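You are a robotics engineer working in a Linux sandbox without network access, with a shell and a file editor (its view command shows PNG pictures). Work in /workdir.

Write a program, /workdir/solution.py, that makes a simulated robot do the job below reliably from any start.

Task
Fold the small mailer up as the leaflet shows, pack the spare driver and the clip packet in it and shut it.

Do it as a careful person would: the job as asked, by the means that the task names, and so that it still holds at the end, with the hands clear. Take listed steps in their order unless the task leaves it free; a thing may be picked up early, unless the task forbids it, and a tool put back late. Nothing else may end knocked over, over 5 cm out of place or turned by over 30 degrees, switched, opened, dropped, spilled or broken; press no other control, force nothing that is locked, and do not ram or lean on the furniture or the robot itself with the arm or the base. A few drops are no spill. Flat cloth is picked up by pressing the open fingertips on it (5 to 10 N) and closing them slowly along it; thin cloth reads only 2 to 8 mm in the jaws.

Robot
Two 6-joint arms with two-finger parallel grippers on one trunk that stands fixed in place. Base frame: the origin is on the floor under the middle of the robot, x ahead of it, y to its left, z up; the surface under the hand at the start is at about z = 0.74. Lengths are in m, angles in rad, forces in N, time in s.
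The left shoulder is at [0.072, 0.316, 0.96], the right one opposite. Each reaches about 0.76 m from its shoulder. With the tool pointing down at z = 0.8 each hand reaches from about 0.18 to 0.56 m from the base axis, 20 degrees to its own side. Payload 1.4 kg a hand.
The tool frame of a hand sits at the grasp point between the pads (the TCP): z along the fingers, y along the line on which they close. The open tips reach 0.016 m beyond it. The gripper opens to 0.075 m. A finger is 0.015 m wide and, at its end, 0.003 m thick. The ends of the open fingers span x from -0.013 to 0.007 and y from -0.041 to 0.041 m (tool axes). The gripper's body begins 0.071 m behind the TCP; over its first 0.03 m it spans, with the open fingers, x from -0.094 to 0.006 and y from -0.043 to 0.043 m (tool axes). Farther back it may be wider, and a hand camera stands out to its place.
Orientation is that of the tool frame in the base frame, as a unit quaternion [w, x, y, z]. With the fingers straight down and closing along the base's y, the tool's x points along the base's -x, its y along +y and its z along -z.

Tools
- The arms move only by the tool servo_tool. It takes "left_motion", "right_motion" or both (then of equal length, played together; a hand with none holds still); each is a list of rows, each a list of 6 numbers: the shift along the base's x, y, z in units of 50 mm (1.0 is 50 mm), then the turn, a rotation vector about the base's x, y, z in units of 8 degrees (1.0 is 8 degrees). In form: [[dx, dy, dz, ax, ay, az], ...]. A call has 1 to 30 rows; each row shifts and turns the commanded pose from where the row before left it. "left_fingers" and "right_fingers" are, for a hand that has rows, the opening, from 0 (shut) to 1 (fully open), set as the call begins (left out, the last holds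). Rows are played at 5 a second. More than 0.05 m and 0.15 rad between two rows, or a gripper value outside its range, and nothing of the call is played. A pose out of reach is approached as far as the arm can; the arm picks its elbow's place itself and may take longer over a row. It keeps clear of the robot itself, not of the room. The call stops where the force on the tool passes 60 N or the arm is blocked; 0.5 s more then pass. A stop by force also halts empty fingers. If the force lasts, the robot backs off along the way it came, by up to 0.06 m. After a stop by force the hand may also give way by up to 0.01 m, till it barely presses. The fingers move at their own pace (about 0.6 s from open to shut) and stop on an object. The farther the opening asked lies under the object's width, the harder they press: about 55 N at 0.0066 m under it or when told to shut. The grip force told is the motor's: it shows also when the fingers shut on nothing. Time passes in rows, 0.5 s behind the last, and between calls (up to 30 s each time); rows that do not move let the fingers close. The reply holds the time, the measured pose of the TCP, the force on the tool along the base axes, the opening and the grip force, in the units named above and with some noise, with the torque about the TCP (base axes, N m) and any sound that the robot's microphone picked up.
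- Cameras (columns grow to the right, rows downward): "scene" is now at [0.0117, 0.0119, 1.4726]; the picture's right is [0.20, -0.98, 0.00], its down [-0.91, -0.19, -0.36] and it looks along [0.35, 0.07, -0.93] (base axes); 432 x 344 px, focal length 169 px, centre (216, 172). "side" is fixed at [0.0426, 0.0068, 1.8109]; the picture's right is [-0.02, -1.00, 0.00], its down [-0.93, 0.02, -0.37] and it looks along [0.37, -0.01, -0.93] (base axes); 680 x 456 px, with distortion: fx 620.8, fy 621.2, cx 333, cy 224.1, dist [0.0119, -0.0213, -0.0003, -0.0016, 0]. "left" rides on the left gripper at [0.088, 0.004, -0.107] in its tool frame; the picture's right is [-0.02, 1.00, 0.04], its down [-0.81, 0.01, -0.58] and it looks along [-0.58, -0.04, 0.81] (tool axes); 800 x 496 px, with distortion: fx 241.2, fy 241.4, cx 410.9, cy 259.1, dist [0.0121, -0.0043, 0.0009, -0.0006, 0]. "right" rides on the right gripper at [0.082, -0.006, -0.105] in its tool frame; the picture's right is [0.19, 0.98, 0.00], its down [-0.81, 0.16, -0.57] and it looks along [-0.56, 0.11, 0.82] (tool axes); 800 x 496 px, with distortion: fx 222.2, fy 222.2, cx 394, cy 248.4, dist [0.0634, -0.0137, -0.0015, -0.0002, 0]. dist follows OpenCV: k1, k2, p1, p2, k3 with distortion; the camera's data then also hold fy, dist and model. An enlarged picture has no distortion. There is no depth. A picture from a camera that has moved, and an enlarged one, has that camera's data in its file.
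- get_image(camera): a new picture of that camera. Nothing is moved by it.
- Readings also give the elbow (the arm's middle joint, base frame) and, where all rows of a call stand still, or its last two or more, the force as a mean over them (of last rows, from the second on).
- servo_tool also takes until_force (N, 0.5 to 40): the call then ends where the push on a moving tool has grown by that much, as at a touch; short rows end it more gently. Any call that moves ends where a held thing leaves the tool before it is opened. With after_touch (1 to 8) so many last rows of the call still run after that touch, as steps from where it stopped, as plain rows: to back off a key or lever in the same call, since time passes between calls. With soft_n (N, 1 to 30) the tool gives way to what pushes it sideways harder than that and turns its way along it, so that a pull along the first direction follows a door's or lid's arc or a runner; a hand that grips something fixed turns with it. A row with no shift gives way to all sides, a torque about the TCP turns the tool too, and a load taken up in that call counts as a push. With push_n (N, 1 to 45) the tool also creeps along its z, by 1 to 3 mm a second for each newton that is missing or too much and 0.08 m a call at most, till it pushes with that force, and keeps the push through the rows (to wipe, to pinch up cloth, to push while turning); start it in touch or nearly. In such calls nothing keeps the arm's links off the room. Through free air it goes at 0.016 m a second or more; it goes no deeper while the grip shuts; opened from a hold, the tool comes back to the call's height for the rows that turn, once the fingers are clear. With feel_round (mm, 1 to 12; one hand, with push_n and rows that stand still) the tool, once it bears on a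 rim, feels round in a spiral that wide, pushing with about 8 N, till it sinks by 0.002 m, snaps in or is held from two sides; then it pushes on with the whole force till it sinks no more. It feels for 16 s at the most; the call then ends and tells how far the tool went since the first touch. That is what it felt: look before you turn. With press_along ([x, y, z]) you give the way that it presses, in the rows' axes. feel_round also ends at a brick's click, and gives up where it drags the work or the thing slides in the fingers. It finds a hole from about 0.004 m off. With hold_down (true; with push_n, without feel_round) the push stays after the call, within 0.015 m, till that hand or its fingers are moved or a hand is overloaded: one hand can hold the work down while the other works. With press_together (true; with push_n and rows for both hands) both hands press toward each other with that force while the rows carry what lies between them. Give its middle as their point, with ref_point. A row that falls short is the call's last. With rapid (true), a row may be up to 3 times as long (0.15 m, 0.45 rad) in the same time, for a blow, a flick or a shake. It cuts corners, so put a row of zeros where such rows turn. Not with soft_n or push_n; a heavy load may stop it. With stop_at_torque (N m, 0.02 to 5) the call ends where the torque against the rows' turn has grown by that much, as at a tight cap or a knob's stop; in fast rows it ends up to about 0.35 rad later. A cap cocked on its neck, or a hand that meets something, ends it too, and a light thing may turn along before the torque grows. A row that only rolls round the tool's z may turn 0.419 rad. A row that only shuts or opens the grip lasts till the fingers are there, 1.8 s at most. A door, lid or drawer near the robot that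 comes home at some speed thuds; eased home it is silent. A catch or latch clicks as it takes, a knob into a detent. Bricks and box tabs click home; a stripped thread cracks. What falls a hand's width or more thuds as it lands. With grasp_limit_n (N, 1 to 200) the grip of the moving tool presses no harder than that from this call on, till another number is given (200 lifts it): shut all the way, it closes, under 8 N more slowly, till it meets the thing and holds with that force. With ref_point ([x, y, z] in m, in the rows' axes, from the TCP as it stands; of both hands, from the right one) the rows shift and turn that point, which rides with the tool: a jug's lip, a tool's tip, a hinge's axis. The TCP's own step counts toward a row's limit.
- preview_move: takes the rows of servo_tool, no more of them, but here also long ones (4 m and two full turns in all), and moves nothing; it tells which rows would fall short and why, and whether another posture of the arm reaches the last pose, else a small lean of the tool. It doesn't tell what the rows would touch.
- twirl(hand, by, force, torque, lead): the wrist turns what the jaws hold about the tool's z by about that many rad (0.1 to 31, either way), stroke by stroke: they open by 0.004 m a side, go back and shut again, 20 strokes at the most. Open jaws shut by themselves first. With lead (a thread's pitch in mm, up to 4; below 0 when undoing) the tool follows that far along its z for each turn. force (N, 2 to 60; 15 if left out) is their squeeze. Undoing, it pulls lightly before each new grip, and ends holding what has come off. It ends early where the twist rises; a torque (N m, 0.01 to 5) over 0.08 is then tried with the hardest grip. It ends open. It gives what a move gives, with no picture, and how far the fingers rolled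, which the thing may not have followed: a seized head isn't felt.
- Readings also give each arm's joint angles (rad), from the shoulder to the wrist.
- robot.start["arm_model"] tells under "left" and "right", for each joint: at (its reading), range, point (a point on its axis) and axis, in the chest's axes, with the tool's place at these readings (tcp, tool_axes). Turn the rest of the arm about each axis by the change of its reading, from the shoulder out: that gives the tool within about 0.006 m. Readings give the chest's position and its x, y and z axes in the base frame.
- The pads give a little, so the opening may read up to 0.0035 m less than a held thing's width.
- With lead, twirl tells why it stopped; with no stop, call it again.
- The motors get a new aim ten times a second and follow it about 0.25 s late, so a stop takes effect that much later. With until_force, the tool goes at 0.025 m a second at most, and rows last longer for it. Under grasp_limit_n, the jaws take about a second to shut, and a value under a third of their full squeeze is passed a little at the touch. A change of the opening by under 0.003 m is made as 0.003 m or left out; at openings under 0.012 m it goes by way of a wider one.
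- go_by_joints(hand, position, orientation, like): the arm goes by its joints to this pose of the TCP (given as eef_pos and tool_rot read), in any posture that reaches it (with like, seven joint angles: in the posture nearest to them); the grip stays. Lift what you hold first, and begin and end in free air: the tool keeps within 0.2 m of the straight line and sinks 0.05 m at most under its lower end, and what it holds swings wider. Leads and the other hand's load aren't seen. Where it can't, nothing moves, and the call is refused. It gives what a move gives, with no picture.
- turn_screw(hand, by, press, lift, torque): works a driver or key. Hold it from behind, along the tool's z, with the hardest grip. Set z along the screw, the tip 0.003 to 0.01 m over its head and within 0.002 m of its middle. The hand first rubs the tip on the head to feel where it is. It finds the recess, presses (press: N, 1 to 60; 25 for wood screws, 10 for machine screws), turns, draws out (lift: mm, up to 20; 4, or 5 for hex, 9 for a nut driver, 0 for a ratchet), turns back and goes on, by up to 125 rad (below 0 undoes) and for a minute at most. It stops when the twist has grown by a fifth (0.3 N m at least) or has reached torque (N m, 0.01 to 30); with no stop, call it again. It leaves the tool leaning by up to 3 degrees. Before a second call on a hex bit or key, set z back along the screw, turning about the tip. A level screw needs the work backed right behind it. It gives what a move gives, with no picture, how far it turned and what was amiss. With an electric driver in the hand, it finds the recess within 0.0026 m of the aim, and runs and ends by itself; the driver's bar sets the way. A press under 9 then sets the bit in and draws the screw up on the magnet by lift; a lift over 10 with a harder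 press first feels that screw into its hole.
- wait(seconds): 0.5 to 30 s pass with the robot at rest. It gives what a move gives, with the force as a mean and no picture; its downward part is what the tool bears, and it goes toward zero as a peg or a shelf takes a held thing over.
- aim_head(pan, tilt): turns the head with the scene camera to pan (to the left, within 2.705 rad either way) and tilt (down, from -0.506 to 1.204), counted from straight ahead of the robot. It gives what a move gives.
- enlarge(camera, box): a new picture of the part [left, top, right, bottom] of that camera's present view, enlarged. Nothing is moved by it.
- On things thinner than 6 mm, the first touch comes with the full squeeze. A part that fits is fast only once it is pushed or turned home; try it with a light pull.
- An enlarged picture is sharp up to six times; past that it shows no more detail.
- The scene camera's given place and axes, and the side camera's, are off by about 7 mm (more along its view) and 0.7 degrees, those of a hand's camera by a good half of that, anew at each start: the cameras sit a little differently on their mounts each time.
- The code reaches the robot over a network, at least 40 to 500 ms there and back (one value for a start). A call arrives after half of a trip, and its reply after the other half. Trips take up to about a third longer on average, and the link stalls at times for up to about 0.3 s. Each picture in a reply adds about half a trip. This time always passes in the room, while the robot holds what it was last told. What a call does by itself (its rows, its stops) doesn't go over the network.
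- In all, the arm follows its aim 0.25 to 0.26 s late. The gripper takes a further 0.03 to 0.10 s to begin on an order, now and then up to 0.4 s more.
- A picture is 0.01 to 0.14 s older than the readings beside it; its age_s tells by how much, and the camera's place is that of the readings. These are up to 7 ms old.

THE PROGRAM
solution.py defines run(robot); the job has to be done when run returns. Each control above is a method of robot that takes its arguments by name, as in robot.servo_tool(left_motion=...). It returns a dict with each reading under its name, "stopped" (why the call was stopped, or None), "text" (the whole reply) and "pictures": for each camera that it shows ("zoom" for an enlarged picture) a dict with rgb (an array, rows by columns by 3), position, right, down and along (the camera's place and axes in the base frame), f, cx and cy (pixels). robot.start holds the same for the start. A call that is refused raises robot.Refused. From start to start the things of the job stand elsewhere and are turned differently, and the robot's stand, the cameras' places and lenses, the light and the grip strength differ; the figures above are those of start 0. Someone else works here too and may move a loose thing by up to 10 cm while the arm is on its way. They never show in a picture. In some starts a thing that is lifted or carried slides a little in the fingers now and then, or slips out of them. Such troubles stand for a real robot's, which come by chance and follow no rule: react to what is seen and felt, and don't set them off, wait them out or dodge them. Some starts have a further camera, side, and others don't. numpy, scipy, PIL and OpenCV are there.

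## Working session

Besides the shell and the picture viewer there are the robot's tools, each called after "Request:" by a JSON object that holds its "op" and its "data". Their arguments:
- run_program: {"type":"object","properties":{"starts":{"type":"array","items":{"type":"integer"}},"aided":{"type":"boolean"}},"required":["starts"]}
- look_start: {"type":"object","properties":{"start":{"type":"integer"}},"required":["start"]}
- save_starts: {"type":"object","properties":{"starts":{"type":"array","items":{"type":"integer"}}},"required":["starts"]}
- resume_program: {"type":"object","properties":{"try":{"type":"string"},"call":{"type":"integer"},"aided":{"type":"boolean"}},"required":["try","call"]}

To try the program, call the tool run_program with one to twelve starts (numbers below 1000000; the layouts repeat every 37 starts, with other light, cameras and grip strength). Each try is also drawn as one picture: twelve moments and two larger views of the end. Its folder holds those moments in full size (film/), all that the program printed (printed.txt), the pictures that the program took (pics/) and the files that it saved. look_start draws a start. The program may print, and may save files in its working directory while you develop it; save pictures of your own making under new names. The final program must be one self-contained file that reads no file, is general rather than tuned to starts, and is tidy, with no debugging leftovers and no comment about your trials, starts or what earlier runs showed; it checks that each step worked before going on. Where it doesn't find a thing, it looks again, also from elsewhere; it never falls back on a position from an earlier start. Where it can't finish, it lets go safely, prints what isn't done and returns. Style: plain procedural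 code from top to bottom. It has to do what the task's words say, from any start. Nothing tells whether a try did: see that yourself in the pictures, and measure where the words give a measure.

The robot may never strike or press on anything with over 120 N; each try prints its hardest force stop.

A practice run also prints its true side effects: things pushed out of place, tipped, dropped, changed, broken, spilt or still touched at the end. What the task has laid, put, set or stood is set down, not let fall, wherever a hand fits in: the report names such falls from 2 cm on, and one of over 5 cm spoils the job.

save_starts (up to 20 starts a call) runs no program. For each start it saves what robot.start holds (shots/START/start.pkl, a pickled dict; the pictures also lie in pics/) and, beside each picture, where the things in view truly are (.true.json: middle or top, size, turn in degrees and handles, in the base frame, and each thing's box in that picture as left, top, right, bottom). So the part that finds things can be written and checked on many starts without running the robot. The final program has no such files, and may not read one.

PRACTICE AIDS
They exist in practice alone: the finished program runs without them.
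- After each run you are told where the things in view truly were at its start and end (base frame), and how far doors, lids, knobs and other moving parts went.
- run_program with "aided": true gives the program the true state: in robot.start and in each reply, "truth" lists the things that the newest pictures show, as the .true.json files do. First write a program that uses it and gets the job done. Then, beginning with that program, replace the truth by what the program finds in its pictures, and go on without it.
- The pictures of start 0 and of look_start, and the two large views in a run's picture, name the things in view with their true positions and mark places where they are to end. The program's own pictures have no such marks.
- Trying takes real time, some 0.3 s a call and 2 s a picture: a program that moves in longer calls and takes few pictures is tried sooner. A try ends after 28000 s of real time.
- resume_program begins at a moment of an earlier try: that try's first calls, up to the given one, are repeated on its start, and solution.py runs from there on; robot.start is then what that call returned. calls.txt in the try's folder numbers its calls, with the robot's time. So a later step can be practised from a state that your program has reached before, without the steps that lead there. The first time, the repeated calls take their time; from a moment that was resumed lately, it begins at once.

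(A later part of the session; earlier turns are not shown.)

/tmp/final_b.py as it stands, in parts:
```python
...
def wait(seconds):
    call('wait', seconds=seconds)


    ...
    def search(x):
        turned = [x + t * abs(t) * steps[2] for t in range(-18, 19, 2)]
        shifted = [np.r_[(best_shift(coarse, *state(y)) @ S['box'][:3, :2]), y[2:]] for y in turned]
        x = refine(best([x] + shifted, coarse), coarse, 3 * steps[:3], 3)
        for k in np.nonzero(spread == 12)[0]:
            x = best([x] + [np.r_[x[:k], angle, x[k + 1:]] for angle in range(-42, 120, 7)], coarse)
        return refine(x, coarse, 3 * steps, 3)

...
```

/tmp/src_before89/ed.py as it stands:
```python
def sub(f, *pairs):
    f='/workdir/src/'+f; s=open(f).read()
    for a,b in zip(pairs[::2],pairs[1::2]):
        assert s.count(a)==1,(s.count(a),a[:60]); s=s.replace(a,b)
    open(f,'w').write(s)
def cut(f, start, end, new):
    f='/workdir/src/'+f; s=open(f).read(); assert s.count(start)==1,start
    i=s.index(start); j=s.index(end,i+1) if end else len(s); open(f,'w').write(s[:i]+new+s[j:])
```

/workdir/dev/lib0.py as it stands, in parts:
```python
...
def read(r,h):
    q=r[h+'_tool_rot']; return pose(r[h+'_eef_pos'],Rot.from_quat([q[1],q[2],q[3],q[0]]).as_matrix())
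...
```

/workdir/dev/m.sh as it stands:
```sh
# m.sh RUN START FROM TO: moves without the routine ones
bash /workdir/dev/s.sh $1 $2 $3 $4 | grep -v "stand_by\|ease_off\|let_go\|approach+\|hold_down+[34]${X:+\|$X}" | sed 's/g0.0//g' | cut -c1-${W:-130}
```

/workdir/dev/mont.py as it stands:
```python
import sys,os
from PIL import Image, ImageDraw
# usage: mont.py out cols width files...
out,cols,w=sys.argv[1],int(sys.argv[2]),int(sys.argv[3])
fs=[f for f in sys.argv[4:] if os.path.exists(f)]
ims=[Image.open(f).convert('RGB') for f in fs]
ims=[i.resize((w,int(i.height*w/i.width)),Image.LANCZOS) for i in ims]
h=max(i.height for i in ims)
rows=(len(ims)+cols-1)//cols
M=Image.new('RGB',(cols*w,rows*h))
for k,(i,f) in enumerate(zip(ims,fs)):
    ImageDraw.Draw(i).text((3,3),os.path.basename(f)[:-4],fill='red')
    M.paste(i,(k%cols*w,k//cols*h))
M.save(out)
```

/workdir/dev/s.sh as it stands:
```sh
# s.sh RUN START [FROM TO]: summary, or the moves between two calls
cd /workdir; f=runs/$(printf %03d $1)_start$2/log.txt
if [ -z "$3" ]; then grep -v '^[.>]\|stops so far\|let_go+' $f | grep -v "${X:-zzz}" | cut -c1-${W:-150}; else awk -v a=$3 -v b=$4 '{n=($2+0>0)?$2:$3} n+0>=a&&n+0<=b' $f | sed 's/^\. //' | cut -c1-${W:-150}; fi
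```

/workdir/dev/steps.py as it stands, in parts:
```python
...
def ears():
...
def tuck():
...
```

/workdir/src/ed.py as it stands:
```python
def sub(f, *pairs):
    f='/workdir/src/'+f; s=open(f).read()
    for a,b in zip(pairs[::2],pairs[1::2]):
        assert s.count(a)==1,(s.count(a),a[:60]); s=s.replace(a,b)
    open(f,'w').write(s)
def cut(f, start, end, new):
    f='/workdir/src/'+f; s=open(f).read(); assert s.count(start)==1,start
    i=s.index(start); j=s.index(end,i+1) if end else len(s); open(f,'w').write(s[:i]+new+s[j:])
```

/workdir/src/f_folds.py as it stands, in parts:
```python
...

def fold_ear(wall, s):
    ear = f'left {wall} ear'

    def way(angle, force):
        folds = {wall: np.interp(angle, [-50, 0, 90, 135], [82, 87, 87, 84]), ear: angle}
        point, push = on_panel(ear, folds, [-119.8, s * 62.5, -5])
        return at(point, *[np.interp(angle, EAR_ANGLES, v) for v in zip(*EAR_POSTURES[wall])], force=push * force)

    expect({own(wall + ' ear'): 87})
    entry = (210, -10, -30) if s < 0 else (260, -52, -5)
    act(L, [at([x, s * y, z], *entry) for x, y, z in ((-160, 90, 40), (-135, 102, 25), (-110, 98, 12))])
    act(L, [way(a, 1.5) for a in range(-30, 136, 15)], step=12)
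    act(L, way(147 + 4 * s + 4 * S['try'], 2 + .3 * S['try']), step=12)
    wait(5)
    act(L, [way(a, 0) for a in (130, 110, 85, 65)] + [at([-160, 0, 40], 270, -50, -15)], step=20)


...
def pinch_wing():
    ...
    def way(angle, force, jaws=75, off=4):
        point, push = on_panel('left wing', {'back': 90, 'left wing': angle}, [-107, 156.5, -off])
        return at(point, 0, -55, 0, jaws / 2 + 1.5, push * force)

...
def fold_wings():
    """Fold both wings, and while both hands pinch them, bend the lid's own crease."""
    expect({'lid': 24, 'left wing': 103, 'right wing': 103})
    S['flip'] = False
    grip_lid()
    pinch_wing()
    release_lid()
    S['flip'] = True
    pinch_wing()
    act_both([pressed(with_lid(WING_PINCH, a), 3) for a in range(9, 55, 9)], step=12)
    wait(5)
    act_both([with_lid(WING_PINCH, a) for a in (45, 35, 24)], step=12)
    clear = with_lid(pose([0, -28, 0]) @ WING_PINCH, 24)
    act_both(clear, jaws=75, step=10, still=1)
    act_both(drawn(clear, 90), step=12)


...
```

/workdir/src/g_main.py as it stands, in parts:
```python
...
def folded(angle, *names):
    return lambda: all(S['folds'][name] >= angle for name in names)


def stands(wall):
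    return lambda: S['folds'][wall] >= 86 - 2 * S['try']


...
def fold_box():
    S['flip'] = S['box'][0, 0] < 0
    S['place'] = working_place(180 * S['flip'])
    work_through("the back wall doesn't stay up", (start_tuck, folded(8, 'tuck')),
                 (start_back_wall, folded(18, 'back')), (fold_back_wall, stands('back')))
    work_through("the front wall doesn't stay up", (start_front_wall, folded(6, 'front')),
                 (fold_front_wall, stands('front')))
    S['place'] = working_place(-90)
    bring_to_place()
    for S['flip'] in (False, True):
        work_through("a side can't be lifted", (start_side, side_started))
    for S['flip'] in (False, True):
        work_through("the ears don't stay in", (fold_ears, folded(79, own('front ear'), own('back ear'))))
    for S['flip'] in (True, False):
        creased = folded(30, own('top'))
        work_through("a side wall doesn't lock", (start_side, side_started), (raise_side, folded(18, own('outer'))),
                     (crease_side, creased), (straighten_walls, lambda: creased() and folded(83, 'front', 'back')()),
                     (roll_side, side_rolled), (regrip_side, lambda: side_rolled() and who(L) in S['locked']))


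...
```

```bash
cd /workdir; cat > solution.py <<'E'
def run(robot):
    r=robot.wait(seconds=.5); print({t['name'][13:]:t['now'] for t in r['truth'] if 'now' in t})
E
cat > dev/tuck.py <<'E'
import re,sys,glob
for f in sorted(sum([glob.glob(f'/workdir/runs/{p}/log.txt') for p in sys.argv[1:]],[])):
    A={}; step=None; out={}; 
    for l in open(f):
        w=l.split()
        if l.startswith('> '):
            step=w[2]
            if step=='tuck_in': out.setdefault('before',{k:A.get(k) for k in('lid','tuck','Lwing','Rwing')})
        if l.startswith('. '):
            for k,v in re.findall(r'(\w+)=(-?\d+)',l): A[k]=int(v)
            if step in('fold_tuck','tuck_in'): out[step]=max(out.get(step,0),A.get('tuck',0))
    if 'tuck_in' in out: print(f.split('/')[-2],'max',out.get('fold_tuck'),out['tuck_in'],'before',*out['before'].values(),'end',*[A.get(k) for k in('lid','tuck','Lwing','Rwing')])
E
python3 dev/tuck.py '09[479]_*' '101_*'
```

```text
094_start22 max 114 118 before 28 66 85 89 end 91 88 88 89
094_start3 max 116 116 before 28 68 85 103 end 92 88 88 103
094_start88 max 117 122 before 25 68 86 89 end 92 88 88 89
094_start90 max 116 123 before 30 68 87 87 end 92 88 89 89
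094_start99 max 117 120 before 27 68 84 90 end 91 88 88 90
097_start104 max 111 119 before 26 66 84 87 end 91 88 88 88
097_start105 max 115 118 before 25 67 83 84 end 91 88 88 88
097_start106 max 116 116 before 28 68 85 103 end 92 88 88 103
097_start107 max 114 122 before 26 67 85 88 end 91 88 88 88
097_start108 max 115 122 before 28 68 89 91 end 92 88 89 91
097_start109 max 117 118 before 25 68 84 88 end 91 88 88 88
097_start73 max 112 121 before 24 65 88 87 end 92 88 88 88
097_start86 max 114 124 before 26 67 84 90 end 91 88 88 90
099_start210 max 117 127 before 30 68 87 92 end 91 88 88 92
099_start212 max 112 126 before 30 65 85 89 end 91 88 88 89
099_start213 max 117 121 before 29 68 86 90 end 91 88 89 90
099_start214 max 113 122 before 25 66 87 94 end 92 88 89 94
099_start221 max 110 116 before 29 65 88 92 end 92 88 88 92
099_start228 max 118 130 before 26 69 87 86 end 92 88 89 88
099_start229 max 113 120 before 28 66 85 92 end 91 88 88 92
099_start230 max 116 120 before 25 68 85 88 end 92 88 89 88
099_start232 max 112 119 before 24 65 86 88 end 91 88 89 88
099_start233 max 117 122 before 28 68 85 90 end 91 88 88 90
099_start235 max 117 127 before 29 68 86 87 end 91 88 88 89
099_start236 max 113 119 before 25 66 84 88 end 92 88 88 88
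101_start321 max 115 116 before 28 67 91 103 end 92 88 91 103
101_start329 max 114 128 before 29 67 91 88 end 91 88 91 88
```

Request:
{"op": "resume_program", "data": {"try": "100_start327", "call": 638, "aided": true}}

```text
start 327: the program ran to its end; ended at 1590 s after 1 calls; force stops 0; side effects: none; picture: runs/105_start327/film.png
truly, at the start (base frame, m): small mailer middle [0.442, -0.066, 0.747], turned -103.0 degrees; spare driver middle [0.384, 0.377, 0.754], turned -57.0 degrees; small mailer inside top [0.446, -0.067, 0.748], turned -103.0 degrees; clip packet middle [0.483, -0.384, 0.753], turned -95.0 degrees; small mailer right front ear middle [0.341, -0.154, 0.747], turned to -0.0 degrees (shut 90.0, open 0.0); small mailer right wall top middle [0.409, -0.213, 0.747], turned to -0.0 degrees (shut 90.0, open 0.0); small mailer right outer wall middle [0.416, -0.181, 0.747], turned to -0.0 degrees (shut 90.0, open 0.0); small mailer right inner wall middle [0.402, -0.243, 0.747], turned to -0.0 degrees (shut 90.0, open 0.0); small mailer left front ear middle [0.388, 0.056, 0.747], turned to -0.0 degrees (shut 90.0, open 0.0); small mailer front wall middle [0.364, -0.049, 0.747], turned to 0.0 degrees (shut 90.0, open 0.0); small mailer right back ear middle [0.496, -0.188, 0.747], turned to 0.0 degrees (shut 90.0, open 0.0); small mailer left wall top middle [0.475, 0.08, 0.747], turned to -0.0 degrees (shut 90.0, open 0.0); small mailer left inner wall middle [0.482, 0.111, 0.747], turned to -0.0 degrees (shut 90.0, open 0.0); small mailer left outer wall middle [0.468, 0.048, 0.747], turned to -0.0 degrees (shut 90.0, open 0.0); small mailer back wall middle [0.521, -0.084, 0.747], turned to -0.0 degrees (shut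 90.0, open 0.0); small mailer right lid wing middle [0.576, -0.197, 0.747], turned to 0.0 degrees (shut 90.0, open 0.0)
truly, at the end (base frame, m): small mailer middle [0.408, 0.001, 0.747], turned -92.0 degrees; spare driver middle [0.424, -0.003, 0.757], turned -90.0 degrees; small mailer inside top [0.412, 0.001, 0.748], turned -92.0 degrees; clip packet middle [0.42, 0.005, 0.773], turned 89.0 degrees; small mailer left wall top middle [0.412, 0.086, 0.805], turned to 81.2 degrees (shut 90.0, open 0.0); small mailer right wall top middle [0.405, -0.084, 0.805], turned to 85.0 degrees (shut 90.0, open 0.0); small mailer left front ear middle [0.383, 0.088, 0.775], turned to 89.4 degrees (shut 90.0, open 0.0); small mailer left outer wall middle [0.412, 0.09, 0.776], turned to 89.6 degrees (shut 90.0, open 0.0); small mailer left lid wing middle [0.41, 0.079, 0.791], turned to 89.0 degrees (shut 90.0, open 0.0); small mailer right front ear middle [0.375, -0.082, 0.775], turned to 89.5 degrees (shut 90.0, open 0.0); small mailer right outer wall middle [0.404, -0.087, 0.776], turned to 89.5 degrees (shut 90.0, open 0.0); small mailer left inner wall middle [0.412, 0.083, 0.778], turned to 98.0 degrees (shut 90.0, open 0.0); small mailer right lid wing middle [0.403, -0.074, 0.791], turned to 94.1 degrees (shut 90.0, open 0.0); small mailer right inner wall middle [0.405, -0.08, 0.777], turned to 94.2 degrees (shut 90.0, open 0.0); small mailer left back ear middle [0.44, 0.085, 0.774], turned to 89.5 degrees (shut 90.0, open 0.0); small mailer right back ear middle [0.433, -0.085, 0.774], turned to 89.5 degrees (shut 90.0, open 0.0)
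truly, parts that move: small mailer right front ear turns from 90 (shut) to 0 (open) degrees: -0 at the start, -55.3 to 159.2 on the way, 89.5 at the end; small mailer right wall top turns from 90 (shut) to 0 (open) degrees: -0 at the start, -0 to 94.8 on the way, 85 at the end; small mailer right outer wall turns from 90 (shut) to 0 (open) degrees: -0 at the start, -0.1 to 90.5 on the way, 89.5 at the end; small mailer right inner wall turns from 90 (shut) to 0 (open) degrees: -0 at the start, -0 to 110.7 on the way, 94.2 at the end; small mailer left front ear turns from 90 (shut) to 0 (open) degrees: -0 at the start, -51.1 to 157.2 on the way, 89.4 at the end; small mailer front wall turns from 90 (shut) to 0 (open) degrees: 0 at the start, 0 to 153.9 on the way, 89.2 at the end; small mailer right back ear turns from 90 (shut) to 0 (open) degrees: 0 at the start, -24.7 to 134.4 on the way, 89.5 at the end; small mailer left wall top turns from 90 (shut) to 0 (open) degrees: -0 at the start, -0 to 98.9 on the way, 81.2 at the end
{'left wall top': 81.2, 'right wall top': 85.0, 'left front ear': 89.4, 'left outer wall': 89.6, 'left lid wing': 89.0, 'right front ear': 89.5, 'right outer wall': 89.5, 'left inner wall': 98.0, 'right lid wing': 94.1, 'right inner wall': 94.2, 'left back ear': 89.5, 'right back ear': 89.5}
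```

Request:
{"op": "resume_program", "data": {"try": "100_start327", "call": 633, "aided": true}}

```text
start 327: the program ran to its end; ended at 1572 s after 1 calls; force stops 0; side effects: spares lid is still touched; picture: runs/106_start327/film.png
truly, at the start (base frame, m): small mailer middle [0.442, -0.066, 0.747], turned -103.0 degrees; spare driver middle [0.384, 0.377, 0.754], turned -57.0 degrees; small mailer inside top [0.446, -0.067, 0.748], turned -103.0 degrees; clip packet middle [0.483, -0.384, 0.753], turned -95.0 degrees; small mailer right front ear middle [0.341, -0.154, 0.747], turned to -0.0 degrees (shut 90.0, open 0.0); small mailer right wall top middle [0.409, -0.213, 0.747], turned to -0.0 degrees (shut 90.0, open 0.0); small mailer right outer wall middle [0.416, -0.181, 0.747], turned to -0.0 degrees (shut 90.0, open 0.0); small mailer right inner wall middle [0.402, -0.243, 0.747], turned to -0.0 degrees (shut 90.0, open 0.0); small mailer left front ear middle [0.388, 0.056, 0.747], turned to -0.0 degrees (shut 90.0, open 0.0); small mailer front wall middle [0.364, -0.049, 0.747], turned to 0.0 degrees (shut 90.0, open 0.0); small mailer right back ear middle [0.496, -0.188, 0.747], turned to 0.0 degrees (shut 90.0, open 0.0); small mailer left wall top middle [0.475, 0.08, 0.747], turned to -0.0 degrees (shut 90.0, open 0.0); small mailer left inner wall middle [0.482, 0.111, 0.747], turned to -0.0 degrees (shut 90.0, open 0.0); small mailer left outer wall middle [0.468, 0.048, 0.747], turned to -0.0 degrees (shut 90.0, open 0.0); small mailer back wall middle [0.521, -0.084, 0.747], turned to -0.0 degrees (shut 90.0, open 0.0); small mailer right lid wing middle [0.576, -0.197, 0.747], turned to 0.0 degrees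 (shut 90.0, open 0.0)
truly, at the end (base frame, m): small mailer middle [0.41, 0.002, 0.747], turned -92.0 degrees; spare driver middle [0.426, -0.002, 0.757], turned -89.0 degrees; small mailer inside top [0.414, 0.002, 0.748], turned -92.0 degrees; clip packet middle [0.422, 0.006, 0.773], turned 89.0 degrees; small mailer back wall middle [0.461, 0.0, 0.776], turned to 91.3 degrees (shut 90.0, open 0.0); small mailer front wall middle [0.358, 0.004, 0.775], turned to 89.2 degrees (shut 90.0, open 0.0); small mailer tuck flap middle [0.361, 0.004, 0.775], turned to 88.1 degrees (shut 90.0, open 0.0); small mailer lid middle [0.41, 0.002, 0.802], turned to 91.4 degrees (shut 90.0, open 0.0); small mailer right back ear middle [0.435, -0.084, 0.774], turned to 89.5 degrees (shut 90.0, open 0.0); small mailer right lid wing middle [0.408, -0.074, 0.781], turned to 94.1 degrees (shut 90.0, open 0.0); small mailer right front ear middle [0.377, -0.082, 0.775], turned to 89.5 degrees (shut 90.0, open 0.0); small mailer right wall top middle [0.407, -0.083, 0.805], turned to 85.0 degrees (shut 90.0, open 0.0); small mailer right inner wall middle [0.407, -0.079, 0.777], turned to 94.2 degrees (shut 90.0, open 0.0); small mailer right outer wall middle [0.406, -0.087, 0.776], turned to 89.5 degrees (shut 90.0, open 0.0); small mailer left lid wing middle [0.414, 0.079, 0.781], turned to 89.0 degrees (shut 90.0, open 0.0); small mailer left front ear middle [0.384, 0.088, 0.775], turned to 89.4 degrees (shut 90.0, open 0.0)
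truly, parts that move: small mailer right front ear turns from 90 (shut) to 0 (open) degrees: -0 at the start, -55.3 to 159.2 on the way, 89.5 at the end; small mailer right wall top turns from 90 (shut) to 0 (open) degrees: -0 at the start, -0 to 94.8 on the way, 85 at the end; small mailer right outer wall turns from 90 (shut) to 0 (open) degrees: -0 at the start, -0.1 to 90.5 on the way, 89.5 at the end; small mailer right inner wall turns from 90 (shut) to 0 (open) degrees: -0 at the start, -0 to 110.7 on the way, 94.2 at the end; small mailer left front ear turns from 90 (shut) to 0 (open) degrees: -0 at the start, -51.1 to 157.2 on the way, 89.4 at the end; small mailer front wall turns from 90 (shut) to 0 (open) degrees: 0 at the start, 0 to 153.9 on the way, 89.2 at the end; small mailer right back ear turns from 90 (shut) to 0 (open) degrees: 0 at the start, -24.7 to 134.4 on the way, 89.5 at the end; small mailer left wall top turns from 90 (shut) to 0 (open) degrees: -0 at the start, -0 to 98.9 on the way, 81.2 at the end
{'back wall': 91.3, 'front wall': 89.2, 'tuck flap': 88.1, 'lid': 91.4, 'right back ear': 89.5, 'right lid wing': 94.1, 'right front ear': 89.5, 'right wall top': 85.0, 'right inner wall': 94.2, 'right outer wall': 89.5, 'left lid wing': 89.0, 'left front ear': 89.4}
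```

```bash
cd /workdir; grep -n "> .* tuck_in" runs/099_start228/log.txt runs/099_start221/log.txt; for s in 228 221; do n=$(grep "> .* tuck_in" runs/099_start$s/log.txt | awk '{print $2}'); W=150 bash dev/m.sh 99 $s $((n+4)) $((n+24)) | sed 's/push_against+3//; s/ r([^ ]* [^ ]* [^ ]* [^ ]* [^ ]* [^ ]* [^ ]*//'; done
```

```text
runs/099_start228/log.txt:624:> 642 tuck_in  
runs/099_start221/log.txt:580:> 597 tuck_in  
646 tuck_in+25 l(15 -23 155)e(-1 -1 1)F(0 -0 -0)g75.0
647  l(13 -24 143)e(-3 -2 -3)F(1 1 1)g75.0 lid=30 tuck=72
648  l(14 -29 131)e(-2 -1 -1)F(2 3 3)g75.0 lid=34 tuck=86
649  l(13 -26 122)e(-3 3 3)F(1 2 4)g75.0 lid=36 tuck=102
650  l(21 -22 112)e(5 6 4)F(0 -3 1)g75.0 lid=33 tuck=118
651  l(18 -25 109)e(2 3 1)F(-0 -1 1)g65.0 box(-1 -1 -2 0) lid=31 tuck=117
652  l(17 -24 109)e(1 4 0)F(0 0 2)g55.2 box(-1 -1 -2 0)
653  l(18 -23 110)e(2 4 1)F(2 1 2)g46.3 box(-1 -1 -2 0) tuck=118
654  l(18 -21 110)e(2 7 1)F(1 -0 1)g40.4 box(-1 -1 -2 0) tuck=120
655  l(16 -2 94)e(0 13 13)F(-0 -2 3)g33.4 box(-1 -2 -2 0) Rwing=88 lid=56 tuck=130
656  l(17 -5 91)e(1 10 10)F(-0 0 4)g33.4 box(-1 -2 -2 0) lid=60
657  l(16 -10 84)e(-0 5 3)F(1 1 3)g33.5 box(-2 -3 -2 0) lid=67 tuck=126
658  l(13 -15 78)e(-3 -0 -3)F(0 0 4)g33.5 box(-5 -5 -3 0) lid=73 tuck=122
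659 tuck_in+42 l(11 -17 77)e(-5 -1 -1)F(-3 -3 2)g38.6 box(-5 -5 -3 0) tuck=102
660 tuck_in+42 l(13 -14 78)e(-3 2 -1)F(-2 -1 1)g49.6 box(-4 -5 -2 0)
661 tuck_in+42 l(14 -10 78)e(-2 6 -1)F(1 2 0)g74.6 box(-4 -8 -2 0) lid=71
662 tuck_in+43 l(12 -12 60)e(-4 7 2)F(-1 -3 12)g74.6 box(-4 -9 -2 0) lid=92 Lwing=89 tuck=88
663 tuck_in+44 box(-4 -9 -2 0)
665 tuck_in+46 l(15 -19 158)e(-1 0 -4)F(-1 -1 -0)g74.6 box(-3 -9 -2 0)
601 tuck_in+25 l(15 -25 158)e(-1 1 5)F(-3 -6 -1)g74.5
602  l(13 -27 145)e(-3 -1 -1)F(-4 -5 -2)g74.5
603  l(13 -32 131)e(-3 -2 -1)F(0 2 2)g74.5 lid=34 tuck=81
604  l(12 -28 121)e(-4 3 2)F(3 2 3)g74.9 tuck=100
605  l(13 -23 114)e(-3 5 6)F(1 -0 4)g74.9 back=90 lid=36 tuck=116
606  l(16 -28 110)e(-0 0 1)F(-1 -3 0)g64.8 box(2 -0 0 0) lid=39 tuck=113
607  l(16 -27 110)e(-0 1 1)F(-1 -1 2)g55.1 box(2 -0 1 0)
608  l(16 -27 109)e(-0 1 1)F(-0 -1 2)g46.1 box(2 0 1 0)
609  l(16 -26 110)e(-0 2 1)F(-1 -2 2)g40.3 box(3 0 1 0)
610  l(15 -9 91)e(-1 6 10)F(-0 -3 4)g32.0 box(2 2 1 0) lid=62
611  l(15 -11 89)e(-1 4 8)F(0 -1 3)g32.0 box(3 1 1 0) lid=64 tuck=111
612  l(15 -14 84)e(-1 2 2)F(0 -1 3)g32.4 box(2 1 0 0) lid=69 tuck=107
613  l(11 -20 74)e(-5 -4 -7)F(-0 -2 3)g32.0 box(-2 -2 -0 0) lid=77 tuck=100
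614 tuck_in+42 l(10 -18 73)e(-6 -2 -6)F(-1 0 1)g39.2 box(-2 -0 -0 0)
615 tuck_in+42 l(12 -15 76)e(-4 1 -3)F(-2 -2 0)g50.0 box(-2 -1 -0 0) lid=75
616 tuck_in+42 l(12 -15 76)e(-4 1 -3)F(0 0 0)g74.9 box(-3 -4 -1 0)
617 tuck_in+43 l(11 -16 58)e(-5 4 -0)F(-1 -2 13)g74.9 box(-3 -5 -1 0) lid=92 tuck=88
618 tuck_in+44 box(-3 -5 -1 0)
620 tuck_in+46 l(13 -18 159)e(-3 1 -3)F(-0 0 -1)g74.9 box(-3 -6 -1 0)
```

```bash
cd /workdir; for r in 080 081 082 083; do for f in runs/${r}_*/log.txt; do echo $f; grep -h '^- A' $f | sed "s/[{}':,]//g; s/left wing/Lw/; s/right wing/Rw/" | cut -c1-100 | head -9; done; done; python3 dev/tuck.py '07*' '08*' '09[0-3]*'; for f in runs/07[79]_*/log.txt; do echo $f $(grep -o "tuck=[0-9]*" $f | tail -4) $(grep -o " lid=[0-9]*" $f | tail -3); done; tail -8 runs/067_*/printed.txt | cut -c1-200
```

```text
runs/080_start9/log.txt
- A first front 89.3 back 91.3 lid 70.2 tuck 103.2 Lw 103.3 Rw 103.2
- A 2N front 89.3 back 91.2 lid 89.6 tuck 91.8 Lw 103.3 Rw 103.2
- A 6 front 89.3 back 91.2 lid 91.5 tuck 91.5 Lw 103.3 Rw 103.2
- A (91 2) front 89.3 back 91.2 lid 91.5 tuck 91.4 Lw 103.3 Rw 103.2
- A (91 0) front 89.3 back 91.2 lid 91.4 tuck 91.4 Lw 103.3 Rw 103.2
- A (88 0) front 89.3 back 91.1 lid 89.7 tuck 91.4 Lw 103.3 Rw 103.2
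- A (84 0) front 89.3 back 91.1 lid 85.6 tuck 93.7 Lw 103.3 Rw 103.2
- A off front 89.3 back 91.1 lid 70.2 tuck 103.1 Lw 103.3 Rw 103.2
- A 2N front 89.3 back 91.1 lid 89.9 tuck 91.4 Lw 103.3 Rw 103.2
runs/081_start9/log.txt
runs/082_start9/log.txt
runs/083_start9/log.txt
085_start9 max None 128 before None None 86 90 end 25 76 86 97
086_start9 max None 126 before None None None None end 91 88 88 None
087_start17 max 118 126 before 25 69 82 92 end 92 88 89 92
087_start2 max 120 124 before 25 70 84 84 end 92 88 88 88
087_start23 max 122 123 before 25 71 83 91 end 92 88 88 91
087_start36 max 121 126 before 24 71 83 90 end 91 88 89 90
088_start13 max 117 125 before 25 68 84 90 end 91 88 88 90
088_start3 max 118 125 before 24 69 83 90 end 85 94 88 90
088_start37 max 120 125 before 24 70 86 87 end 92 88 89 89
088_start38 max 119 122 before 25 69 84 91 end 91 88 88 91
088_start41 max 120 126 before 25 70 84 93 end 91 88 89 93
088_start42 max 119 125 before 26 70 86 92 end 91 88 88 92
088_start44 max 116 127 before 24 68 82 93 end 92 88 89 93
088_start49 max 119 124 before 24 69 84 92 end 91 88 88 92
088_start64 max 117 127 before 24 68 85 93 end 91 88 88 93
088_start69 max 115 124 before 25 67 84 92 end 54 55 89 92
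089_start1 max 112 113 before 29 66 87 90 end 92 88 89 94
089_start22 max 117 128 before 25 68 84 88 end 91 88 88 103
089_start3 max 115 112 before 28 68 82 89 end 91 88 88 95
089_start37 max 114 112 before 28 67 84 88 end 91 88 89 91
089_start69 max 114 114 before 28 66 84 88 end 91 88 89 90
089_start9 max 111 117 before 28 66 84 96 end 91 88 88 96
090_start22 max None 117 before None None None None end 91 88 90 91
091_start69 max None 96 before None None 89 None end 52 70 89 88
092_start69 max None 117 before 52 55 89 None end 53 56 89 None
093_start69 max None 125 before 52 55 89 None end 92 88 89 None
runs/077_start22/log.txt tuck=108 tuck=104 tuck=102 tuck=92 lid=70 lid=91 lid=91
runs/077_start7/log.txt
runs/079_start14/log.txt tuck=112 tuck=108 tuck=103 tuck=94 lid=72 lid=92 lid=91
runs/079_start2/log.txt tuck=30 tuck=40 tuck=18 tuck=18 lid=2 lid=9 lid=1
runs/079_start36/log.txt
runs/079_start9/log.txt tuck=103 tuck=100 tuck=91 tuck=103 lid=77 lid=92 lid=70
```

```bash
cd /workdir; grep -n "^# stage" runs/101_start32[79]/log.txt | cut -d: -f1,3 | sed 's/runs.101_//; s/.log.txt//' | tr '\n' ' '; W=140 bash dev/m.sh 101 327 312 348 | grep -v hold_down
```

```text
start327:# stage 1 call 140 t=259 start327:# stage 2 call 194 t=394 start327:# stage 3 call 263 t=564 start327:# stage 4 call 278 t=597 start327:# stage 5 call 293 t=632 start327:# stage 6 call 313 t=695 start329:# stage 1 call 133 t=218 start329:# stage 2 call 187 t=344 start329:# stage 3 call 241 t=465 start329:# stage 4 call 256 t=495 start329:# stage 5 call 271 t=528 start329:# stage 6 call 291 t=588 start329:# stage 7 call 326 t=690 start329:# stage 8 call 393 t=862 start329:# stage 9 call 446 t=995 start329:# stage 10 call 499 t=1111 start329:# stage 11 call 543 t=1212 start329:# stage 12 call 613 t=1366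 = 313 fold_ears moved(-0 -1 -0) front=83 back=73 Lfe=92/89 Lbe=89
> 313 fold_ears flip 
319 fold_ear+10 r(111 -97 13)e(1 1 1)F(3 -1 2)
320 fold_ear+11 r(64 -26 16)e(1 -2 2)F(1 2 1) Rfe=134
321 fold_ear+12 r(60 -31 15)e(-0 -3 1)F(0 1 1) Rfe=149
323 fold_ear+14 r(161 1 41)e(1 1 1)F(-1 -3 1) Rfe=88
324 fold_ear+10 r(109 98 15)e(-1 0 3)F(2 2 1)
325 fold_ear+11 r(65 22 12)e(2 -2 -2)F(1 -0 1) Rbe=116 back=58
326 fold_ear+12 r(60 30 12)e(3 -1 -1)F(0 -2 2) Rbe=126 back=52
328 fold_ear+14 r(161 1 38)e(1 1 -2)F(-1 0 -1) Rbe=74 back=66
= 333 fold_ears moved(-1 -0 1) back=69/67 Rfe=90/88 Rbe=74
> 333 fold_ears flip 1
339 fold_ear+10 r(111 98 16)e(1 0 4)F(1 2 1)
340 fold_ear+11 r(65 23 13)e(1 -2 -1)F(1 -1 0) Rbe=117 back=56
341 fold_ear+12 r(57 32 13)e(2 -1 -0)F(-0 -1 -0) box(-1 1 2 0) Rbe=127 back=49
343 fold_ear+14 r(160 -1 38)e(0 -1 -2)F(-0 3 -2) box(-1 1 2 0) Rbe=75 back=66
= 348 fold_ears moved(-0 0 2)
> 348 fold_ears flip 2
```

```bash
cd /workdir; cat > dev/ears.py <<'E'
import re,sys,glob
for f in sorted(sum([glob.glob(f'/workdir/runs/{p}/log.txt') for p in sys.argv[1:]],[])):
    A={}; out=[]
    for l in open(f):
        if l.startswith('. '):
            for k,v in re.findall(r'(\w+)=(-?\d+)',l): A[k]=int(v)
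            m=re.search(r'fold_ear\+\d+ (\w)\((-?\d+) (-?\d+) (-?\d+)\)',l)
            if m:
                x,y,z=map(int,m.groups()[1:]); e=m[1].upper()+'be'
                if y>80: b0=A.get('back'); top=None
                elif y>15 and abs(x)<80: top=(abs(x),y,z,A.get('back'),A.get(e))
                elif abs(x)>140 and 'top' in dir() and top: out.append('%s b%s tip(%d %d %d) b%s e%s > b%s e%s'%(m[1],b0,*top,A.get('back'),A.get(e))); top=None
    if out: print(f.split('/')[-2][-3:],' | '.join(out[:3]))
E
python3 dev/ears.py '09[79]_*' '101_*'
```

```text
104 l b82 tip(64 37 16) b79 e148 > b79 e86 | r b79 tip(63 38 16) b74 e151 > b74 e88
105 l b81 tip(64 35 15) b81 e146 > b81 e86 | r b81 tip(60 38 19) b73 e149 > b73 e88
106 l b80 tip(63 36 15) b80 e150 > b80 e88 | r b80 tip(59 28 10) b54 e132 > b73 e77 | r b73 tip(57 40 17) b73 e158 > b73 e93
107 l b81 tip(63 37 14) b80 e150 > b80 e88 | r b80 tip(59 38 18) b73 e152 > b73 e89
108 l b80 tip(58 38 20) b72 e151 > b72 e88 | r b72 tip(58 28 12) b52 e132 > b67 e77 | r b67 tip(58 30 12) b48 e136 > b66 e80
109 l b82 tip(62 36 16) b79 e146 > b79 e85 | r b79 tip(64 36 14) b76 e147 > b76 e86
t73 l b80 tip(57 39 20) b72 e151 > b72 e89 | r b72 tip(64 36 13) b77 e146 > b77 e85
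t86 l b83 tip(63 37 18) b81 e149 > b81 e87 | r b81 tip(59 29 10) b58 e135 > b72 e79
210 l b83 tip(63 36 14) b80 e150 > b80 e88 | r b80 tip(65 38 15) b77 e148 > b77 e86
212 l b80 tip(63 38 17) b79 e150 > b79 e88 | r b79 tip(61 38 15) b78 e145 > b78 e84
213 l b78 tip(57 36 18) b73 e150 > b73 e88 | r b73 tip(59 37 17) b73 e150 > b73 e88
214 l b80 tip(59 38 21) b72 e148 > b72 e87 | r b72 tip(57 38 20) b72 e151 > b72 e88
221 l b81 tip(59 36 18) b74 e147 > b74 e86 | r b74 tip(58 37 19) b73 e150 > b73 e87
228 l b75 tip(58 25 12) b55 e129 > b68 e75 | l b68 tip(56 28 13) b51 e133 > b68 e79 | r b68 tip(59 29 14) b50 e129 > b68 e75
229 l b81 tip(63 36 16) b79 e148 > b79 e87 | r b79 tip(58 28 10) b57 e133 > b72 e77 | r b72 tip(57 40 17) b72 e158 > b72 e93
230 l b81 tip(59 38 18) b72 e150 > b72 e88 | r b72 tip(58 37 20) b72 e150 > b72 e88
232 l b82 tip(64 36 15) b80 e147 > b80 e86 | r b80 tip(65 37 15) b77 e147 > b77 e86
233 l b79 tip(63 38 13) b77 e151 > b77 e88 | r b77 tip(64 37 14) b76 e148 > b76 e86
235 l b80 tip(64 36 15) b80 e148 > b80 e86 | r b80 tip(57 27 12) b53 e132 > b72 e77 | r b72 tip(56 39 20) b72 e156 > b72 e92
236 l b81 tip(64 37 16) b78 e147 > b78 e86 | r b78 tip(64 36 14) b79 e146 > b79 e86
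321 l b80 tip(62 37 17) b74 e148 > b74 e86 | r b74 tip(64 37 14) b79 e146 > b79 e86
327 l b76 tip(57 37 20) b72 e149 > b72 e88 | r b72 tip(60 30 12) b52 e126 > b66 e74 | r b66 tip(57 32 13) b49 e127 > b66 e75
329 l b81 tip(63 35 14) b81 e148 > b81 e87 | r b81 tip(59 28 14) b51 e130 > b70 e76 | r b70 tip(57 39 21) b70 e153 > b70 e90
```

```bash
cd /workdir; python3 - <<'E'
exec(open('/workdir/src/ed.py').read())
sub('f_folds.py','''def fold_ear(wall, s):
    ear = f'left {wall} ear'
''','''def fold_ear(wall, s):
    """Sweep an ear round low down, where the push hardly bends its wall. On a wall that leans out it rises midway."""
    ear, leaning = f'left {wall} ear', min(S['folds'][wall] + 3, 82.5 - 4.5 * s)
''','''[82, 87, 87, 84]), ear: angle}''','''[82, 87, leaning, leaning - 3]), ear: angle}''')
sub('g_main.py','''def stands(wall):
    return lambda: S['folds'][wall] >= 86 - 2 * S['try']
''','''def nearly(angle, *names):
    """Like folded, but content with a little less after each try."""
    return lambda: folded(angle - 2 * S['try'], *names)()
''',"stands('back')","nearly(86, 'back')","stands('front')","nearly(86, 'front')","folded(79, own","nearly(79, own")
E
grep -v servo_tool runs/100_start329/calls.txt | tail -52 | head -32 | awk '{printf "%s:%s ", $1, substr($4,1,1)}'; ls runs/100_start329/pics/*zoom.png | tail -22 | xargs -n1 basename | tr '\n' ' '
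cat > dev/side.py <<'E'
import re,sys,glob
for f in sorted(sum([glob.glob(f'/workdir/runs/{p}/log.txt') for p in sys.argv[1:]],[])):
    A={}; out=[]; s='L'
    g=lambda: '%s/%s/%s'%tuple(A.get(s+k,0) for k in('outer','top','inner'))
    for l in open(f):
        w=l.split()
        if l.startswith('> ') and w[2] in('crease_side','roll_side'): s='R' if 'flip' in l else 'L'; out.append(('| '+s+' ' if w[2][0]=='c' else '> ')+g())
        if l.startswith('. '):
            for k,v in re.findall(r'(\w+)=(-?\d+)',l): A[k]=int(v)
            if w[2] in('crease_side+13','roll_side+5'): out.append('('+g()+')')
    if out: print(f.split('/')[-2][-3:],' '.join(out))
E
echo; python3 dev/side.py '099_*' '101_*'
```

```text
114:g 116:g 118:g 120:g 122:g 124:g 126:g 128:g 130:g 132:g 133:e 144:w 148:e 157:w 163:e 180:w 187:e 198:w 202:e 225:w 232:e 241:e 252:w 256:e 267:w 271:e 280:w 285:w 291:e 300:w 305:w 311:e 236_zoom.png 269_zoom.png 279_zoom.png 295_zoom.png 311_zoom.png 333_zoom.png 355_zoom.png 371_zoom.png 383_zoom.png 397_zoom.png 426_zoom.png 439_zoom.png 465_zoom.png 476_zoom.png 477_zoom.png 487_zoom.png 512_zoom.png 524_zoom.png 533_zoom.png 558_zoom.png 569_zoom.png 583_zoom.png 
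210 | R 38/1/19 (20/84/10) > 28/49/14 (72/57/19) | L 36/1/20 (20/84/9) > 29/48/15 (67/57/21)
212 | R 38/1/18 (26/79/7) > 30/46/13 (55/62/22) | L 38/1/19 (20/92/-1) > 29/53/6 (73/59/10)
213 | R 37/1/19 (20/79/16) > 29/46/15 (76/48/17) | L 35/1/21 (19/78/18) > 29/45/16 (71/52/21)
214 | R 37/1/20 (19/80/16) > 28/46/15 (72/53/19) | L 39/1/16 (21/83/9) > 30/48/12 (77/48/14)
221 | R 38/1/18 (21/84/8) > 28/48/14 (73/53/17) | L 38/1/17 (20/82/12) > 28/47/13 (72/52/17)
228 | R 38/1/18 (22/82/8) > 30/47/13 (71/55/18) | L 37/1/19 (19/85/10) > 26/49/14 (65/61/21)
229 | R 37/1/19 (17/85/12) > 26/49/14 (69/58/20) | L 37/1/18 (18/84/12) > 27/48/13 (70/55/18)
230 | R 37/1/19 (21/83/9) > 28/48/14 (71/55/18) | L 36/1/20 (18/83/14) > 27/49/15 (68/57/21)
232 | R 36/1/20 (20/84/11) > 30/49/15 (69/57/20) | L 36/1/21 (17/85/11) > 28/49/16 (66/59/22)
233 | R 36/1/20 (21/78/16) > 29/45/15 (76/47/17) | L 37/1/19 (25/80/8) > 27/46/13 (80/46/15)
235 | R 37/1/19 (18/87/9) > 28/50/14 (58/66/23) | L 38/1/18 (18/87/9) > 28/50/13 (68/60/18)
236 | R 37/1/21 (27/76/9) > 29/44/14 (79/46/16) | L 36/1/20 (18/81/16) > 27/47/15 (73/50/19)
321 | R 36/1/21 (18/81/16) > 27/48/16 (71/56/20) | L 36/1/21 (19/79/17) > 27/46/16 (69/54/20)
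329 | R 38/1/18 (19/86/9) > 28/49/14 (38/56/15) | L 38/1/18 (20/84/8) > 29/48/13 (71/55/17)
```

```bash
cd /workdir; grep -v servo_tool runs/100_start329/calls.txt | tail -21 | awk '{printf "%s:%s ", $1, substr($4,1,1)}'; P=runs/100_start329/pics; python3 dev/mont.py v/a.png 3 520 $P/371_zoom.png $P/383_zoom.png $P/397_zoom.png $P/426_zoom.png $P/439_zoom.png $P/465_zoom.png; echo; W=170 bash dev/m.sh 101 329 340 393 | grep -v "hold_down\|lock_side"
```

```text
311:e 320:w 326:e 332:w 337:e 350:e 377:e 390:e 414:e 420:w 425:e 426:e 435:e 459:e 465:w 470:e 479:e 503:e 509:w 514:e 527:e 
= 341 raise_side moved(1 1 -0) Router=39
> 341 crease_side flip 
343 crease_side+10 r(177 -19 102)e(0 -4 -1)F(0 -3 -1)g35.7
344 crease_side+11 r(133 -17 40)e(-0 -2 3)F(1 1 0)g35.7
345 crease_side+12 r(133 -16 40)e(-1 -1 4)F(0 1 1)g2.3 Rtop=10 Rinner=9
346 crease_side+13 r(140 -13 23)e(-4 2 6)F(1 -1 2)g2.3 box(-2 2 -0 0) Router=19 Rtop=86
348 crease_side+15 r(136 -15 32)e(-1 0 1)F(-1 0 0)g2.3 box(-3 1 -1 0) Router=28 Rtop=56 Rinner=6
349 crease_side+16 r(137 -16 31)e(-1 -1 0)F(-1 1 -0)g30.2 box(-3 1 -1 0) back=72 Rtop=49 Rinner=14
350 crease_side+17 r(190 -30 120)e(-0 -0 0)F(-1 1 0)g30.2 box(-3 1 -1 0)
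= 352 crease_side moved(-4 1 -1) Router=31/29 Rtop=45/49 Rinner=15
> 352 straighten_walls flip 
358 straighten_walls+12 r(112 124 86)e(-2 -4 -1)F(-1 -3 0)
359 straighten_walls+13 r(115 47 113)e(1 -5 -4)F(1 5 -2) lid=2 Rwing=10 back=93
360 straighten_walls+14 r(220 92 110)e(0 -3 1)F(-1 -3 -0)
362 straighten_walls+18 r(69 -77 48)e(-1 -2 3)F(-1 -1 2)
363 straighten_walls+19 r(69 -51 50)e(-1 4 5)F(1 -2 0) front=91
364 straighten_walls+20 r(150 -100 46)e(0 -0 1)F(-1 1 1)
= 369 straighten_walls moved(1 1 0) front=90 back=93
> 369 roll_side flip 
375 roll_side+5 r(115 26 74)e(27 30 1)F(4 1 -0)g44.4 box(-9 4 4 0) back=88 Router=38 Rtop=56 Rinner=15
376 roll_side+7 r(43 -5 59)e(-5 -1 4)F(1 -0 2)g44.4 box(-9 4 4 0) Router=89 Rtop=75 Rinner=24
377 roll_side+9 r(39 -8 12)e(-7 -4 -0)F(-1 -0 1)g44.9 box(-9 4 4 0) Rtop=98 Rinner=45
= 393 roll_side moved(-8 4 4) lid=-4/1 Router=90 Rtop=81 Rinner=98
> 393 raise_side  
```

View /workdir/v/a.png

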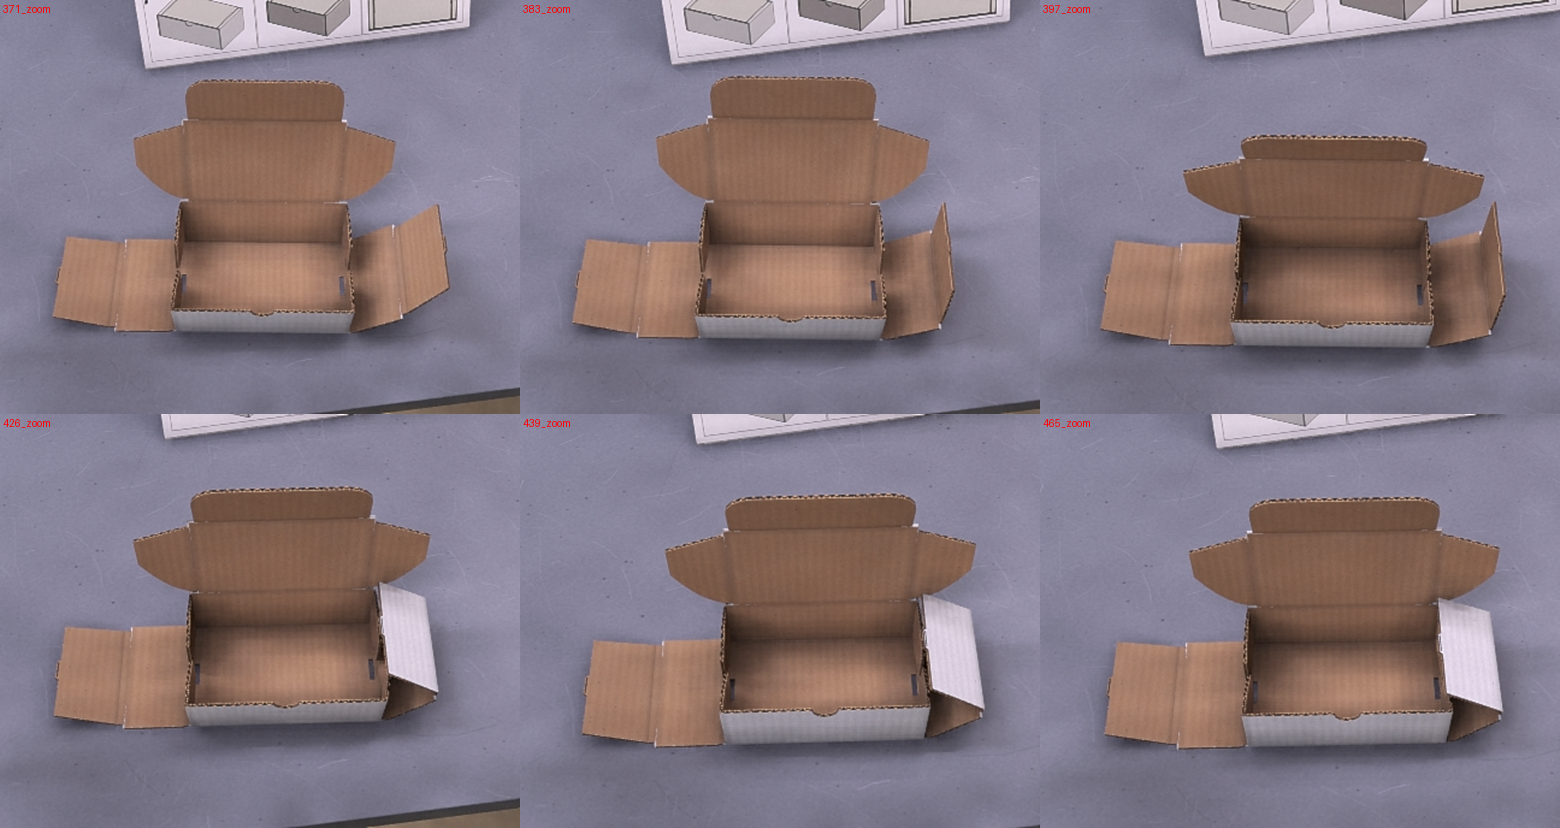

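```bash
cd /workdir; for f in runs/09[79]_*/log.txt runs/101_*/log.txt; do echo $(echo $f | grep -o 'start[0-9]*' | cut -c6-) $(grep -m1 '^- edge' $f | cut -c8-10) $(grep 'roll_side+5' $f | sed 's/.*roll_side+5 \(.\)([^)]*)/\1/; s/g4[0-9.]*//; s/ [LR]top.*//; s/[LR]outer/o/; s/ [LR][fb]e=[0-9]*//g; s/ back=[0-9]*//; s/ front=[0-9]*//'); done | cut -c1-130
```

```text
104 204 re(2 2 0)F(1 1 0) Rinner=18 le(1 2 -1)F(0 2 -4) Linner=14 o=80
105 266 re(1 1 2)F(1 0 -2) Rinner=21 le(-1 -1 1)F(-1 1 -2)
106 192 re(1 -0 1)F(1 1 -2) o=70 le(-1 2 2)F(-1 0 0) box(-0 -2 -0 0)
107 268 re(-1 -0 2)F(1 0 -1) Rinner=20 le(0 0 2)F(-0 0 -1) o=67
108 260 re(-0 0 0)F(2 1 -3) o=78 le(-2 2 1)F(-1 -3 -0)
109 328 re(0 2 3)F(0 0 -1) le(1 0 0)F(0 -0 -1) Linner=21
73 370 re(-1 -0 -4)F(1 0 -4) Rinner=12 o=86 le(-1 2 0)F(0 2 -4) box(-1 2 0 0) o=75
86 350 re(-1 1 -0)F(1 0 -2) Rinner=14 le(0 2 1)F(-0 2 -3) Linner=21 o=67
210 382 re(-1 1 1)F(0 -1 -1) o=72 le(-0 -1 4)F(0 -0 -2) o=67
212 278 re(-1 12 2)F(-3 2 -2) box(-13 5 4 0) o=55 le(-1 -0 0)F(-1 1 -2) Linner=10
213 238 re(0 -0 0)F(1 3 -4) o=76 le(-0 -0 2)F(-1 1 -3) o=71
214 268 re(1 0 1)F(1 0 -1) o=72 le(0 -0 -0)F(-1 -0 -2) o=77 Linner=14
221 370 re(1 -1 0)F(1 1 -0) Rinner=17 le(-1 1 3)F(-1 1 -1) o=72
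228 262 re(1 0 1)F(1 0 -1) Rinner=18 le(-1 2 2)F(1 -0 -3) o=65 Linner=21
229 356 re(-0 1 1)F(0 0 -2) o=69 le(-0 2 2)F(-2 -0 -1) o=70
230 314 re(-0 1 2)F(1 1 -2) Rinner=18 le(-1 2 2)F(0 0 -3) o=68
232 230 re(1 1 1)F(1 -0 -2) le(0 1 2)F(-1 0 -3) o=66
233 212 re(2 3 -1)F(1 1 -3) o=76 le(1 -0 -2)F(-1 0 -1) o=80 Linner=15
235 256 re(1 11 3)F(-1 1 -3) o=58 le(1 1 1)F(-0 -1 -2) o=68
236 348 re(1 1 -1)F(1 1 -3) o=79 Rinner=16 le(-1 2 1)F(-1 1 -3)
321 382 re(1 2 1)F(1 1 -2) o=71 le(-2 1 2)F(-2 -1 1) o=69
327 266
329 268 re(27 30 1)F(4 1 -0) box(-9 4 4 0) o=38 le(-0 1 2)F(-0 0 -1) o=71
```

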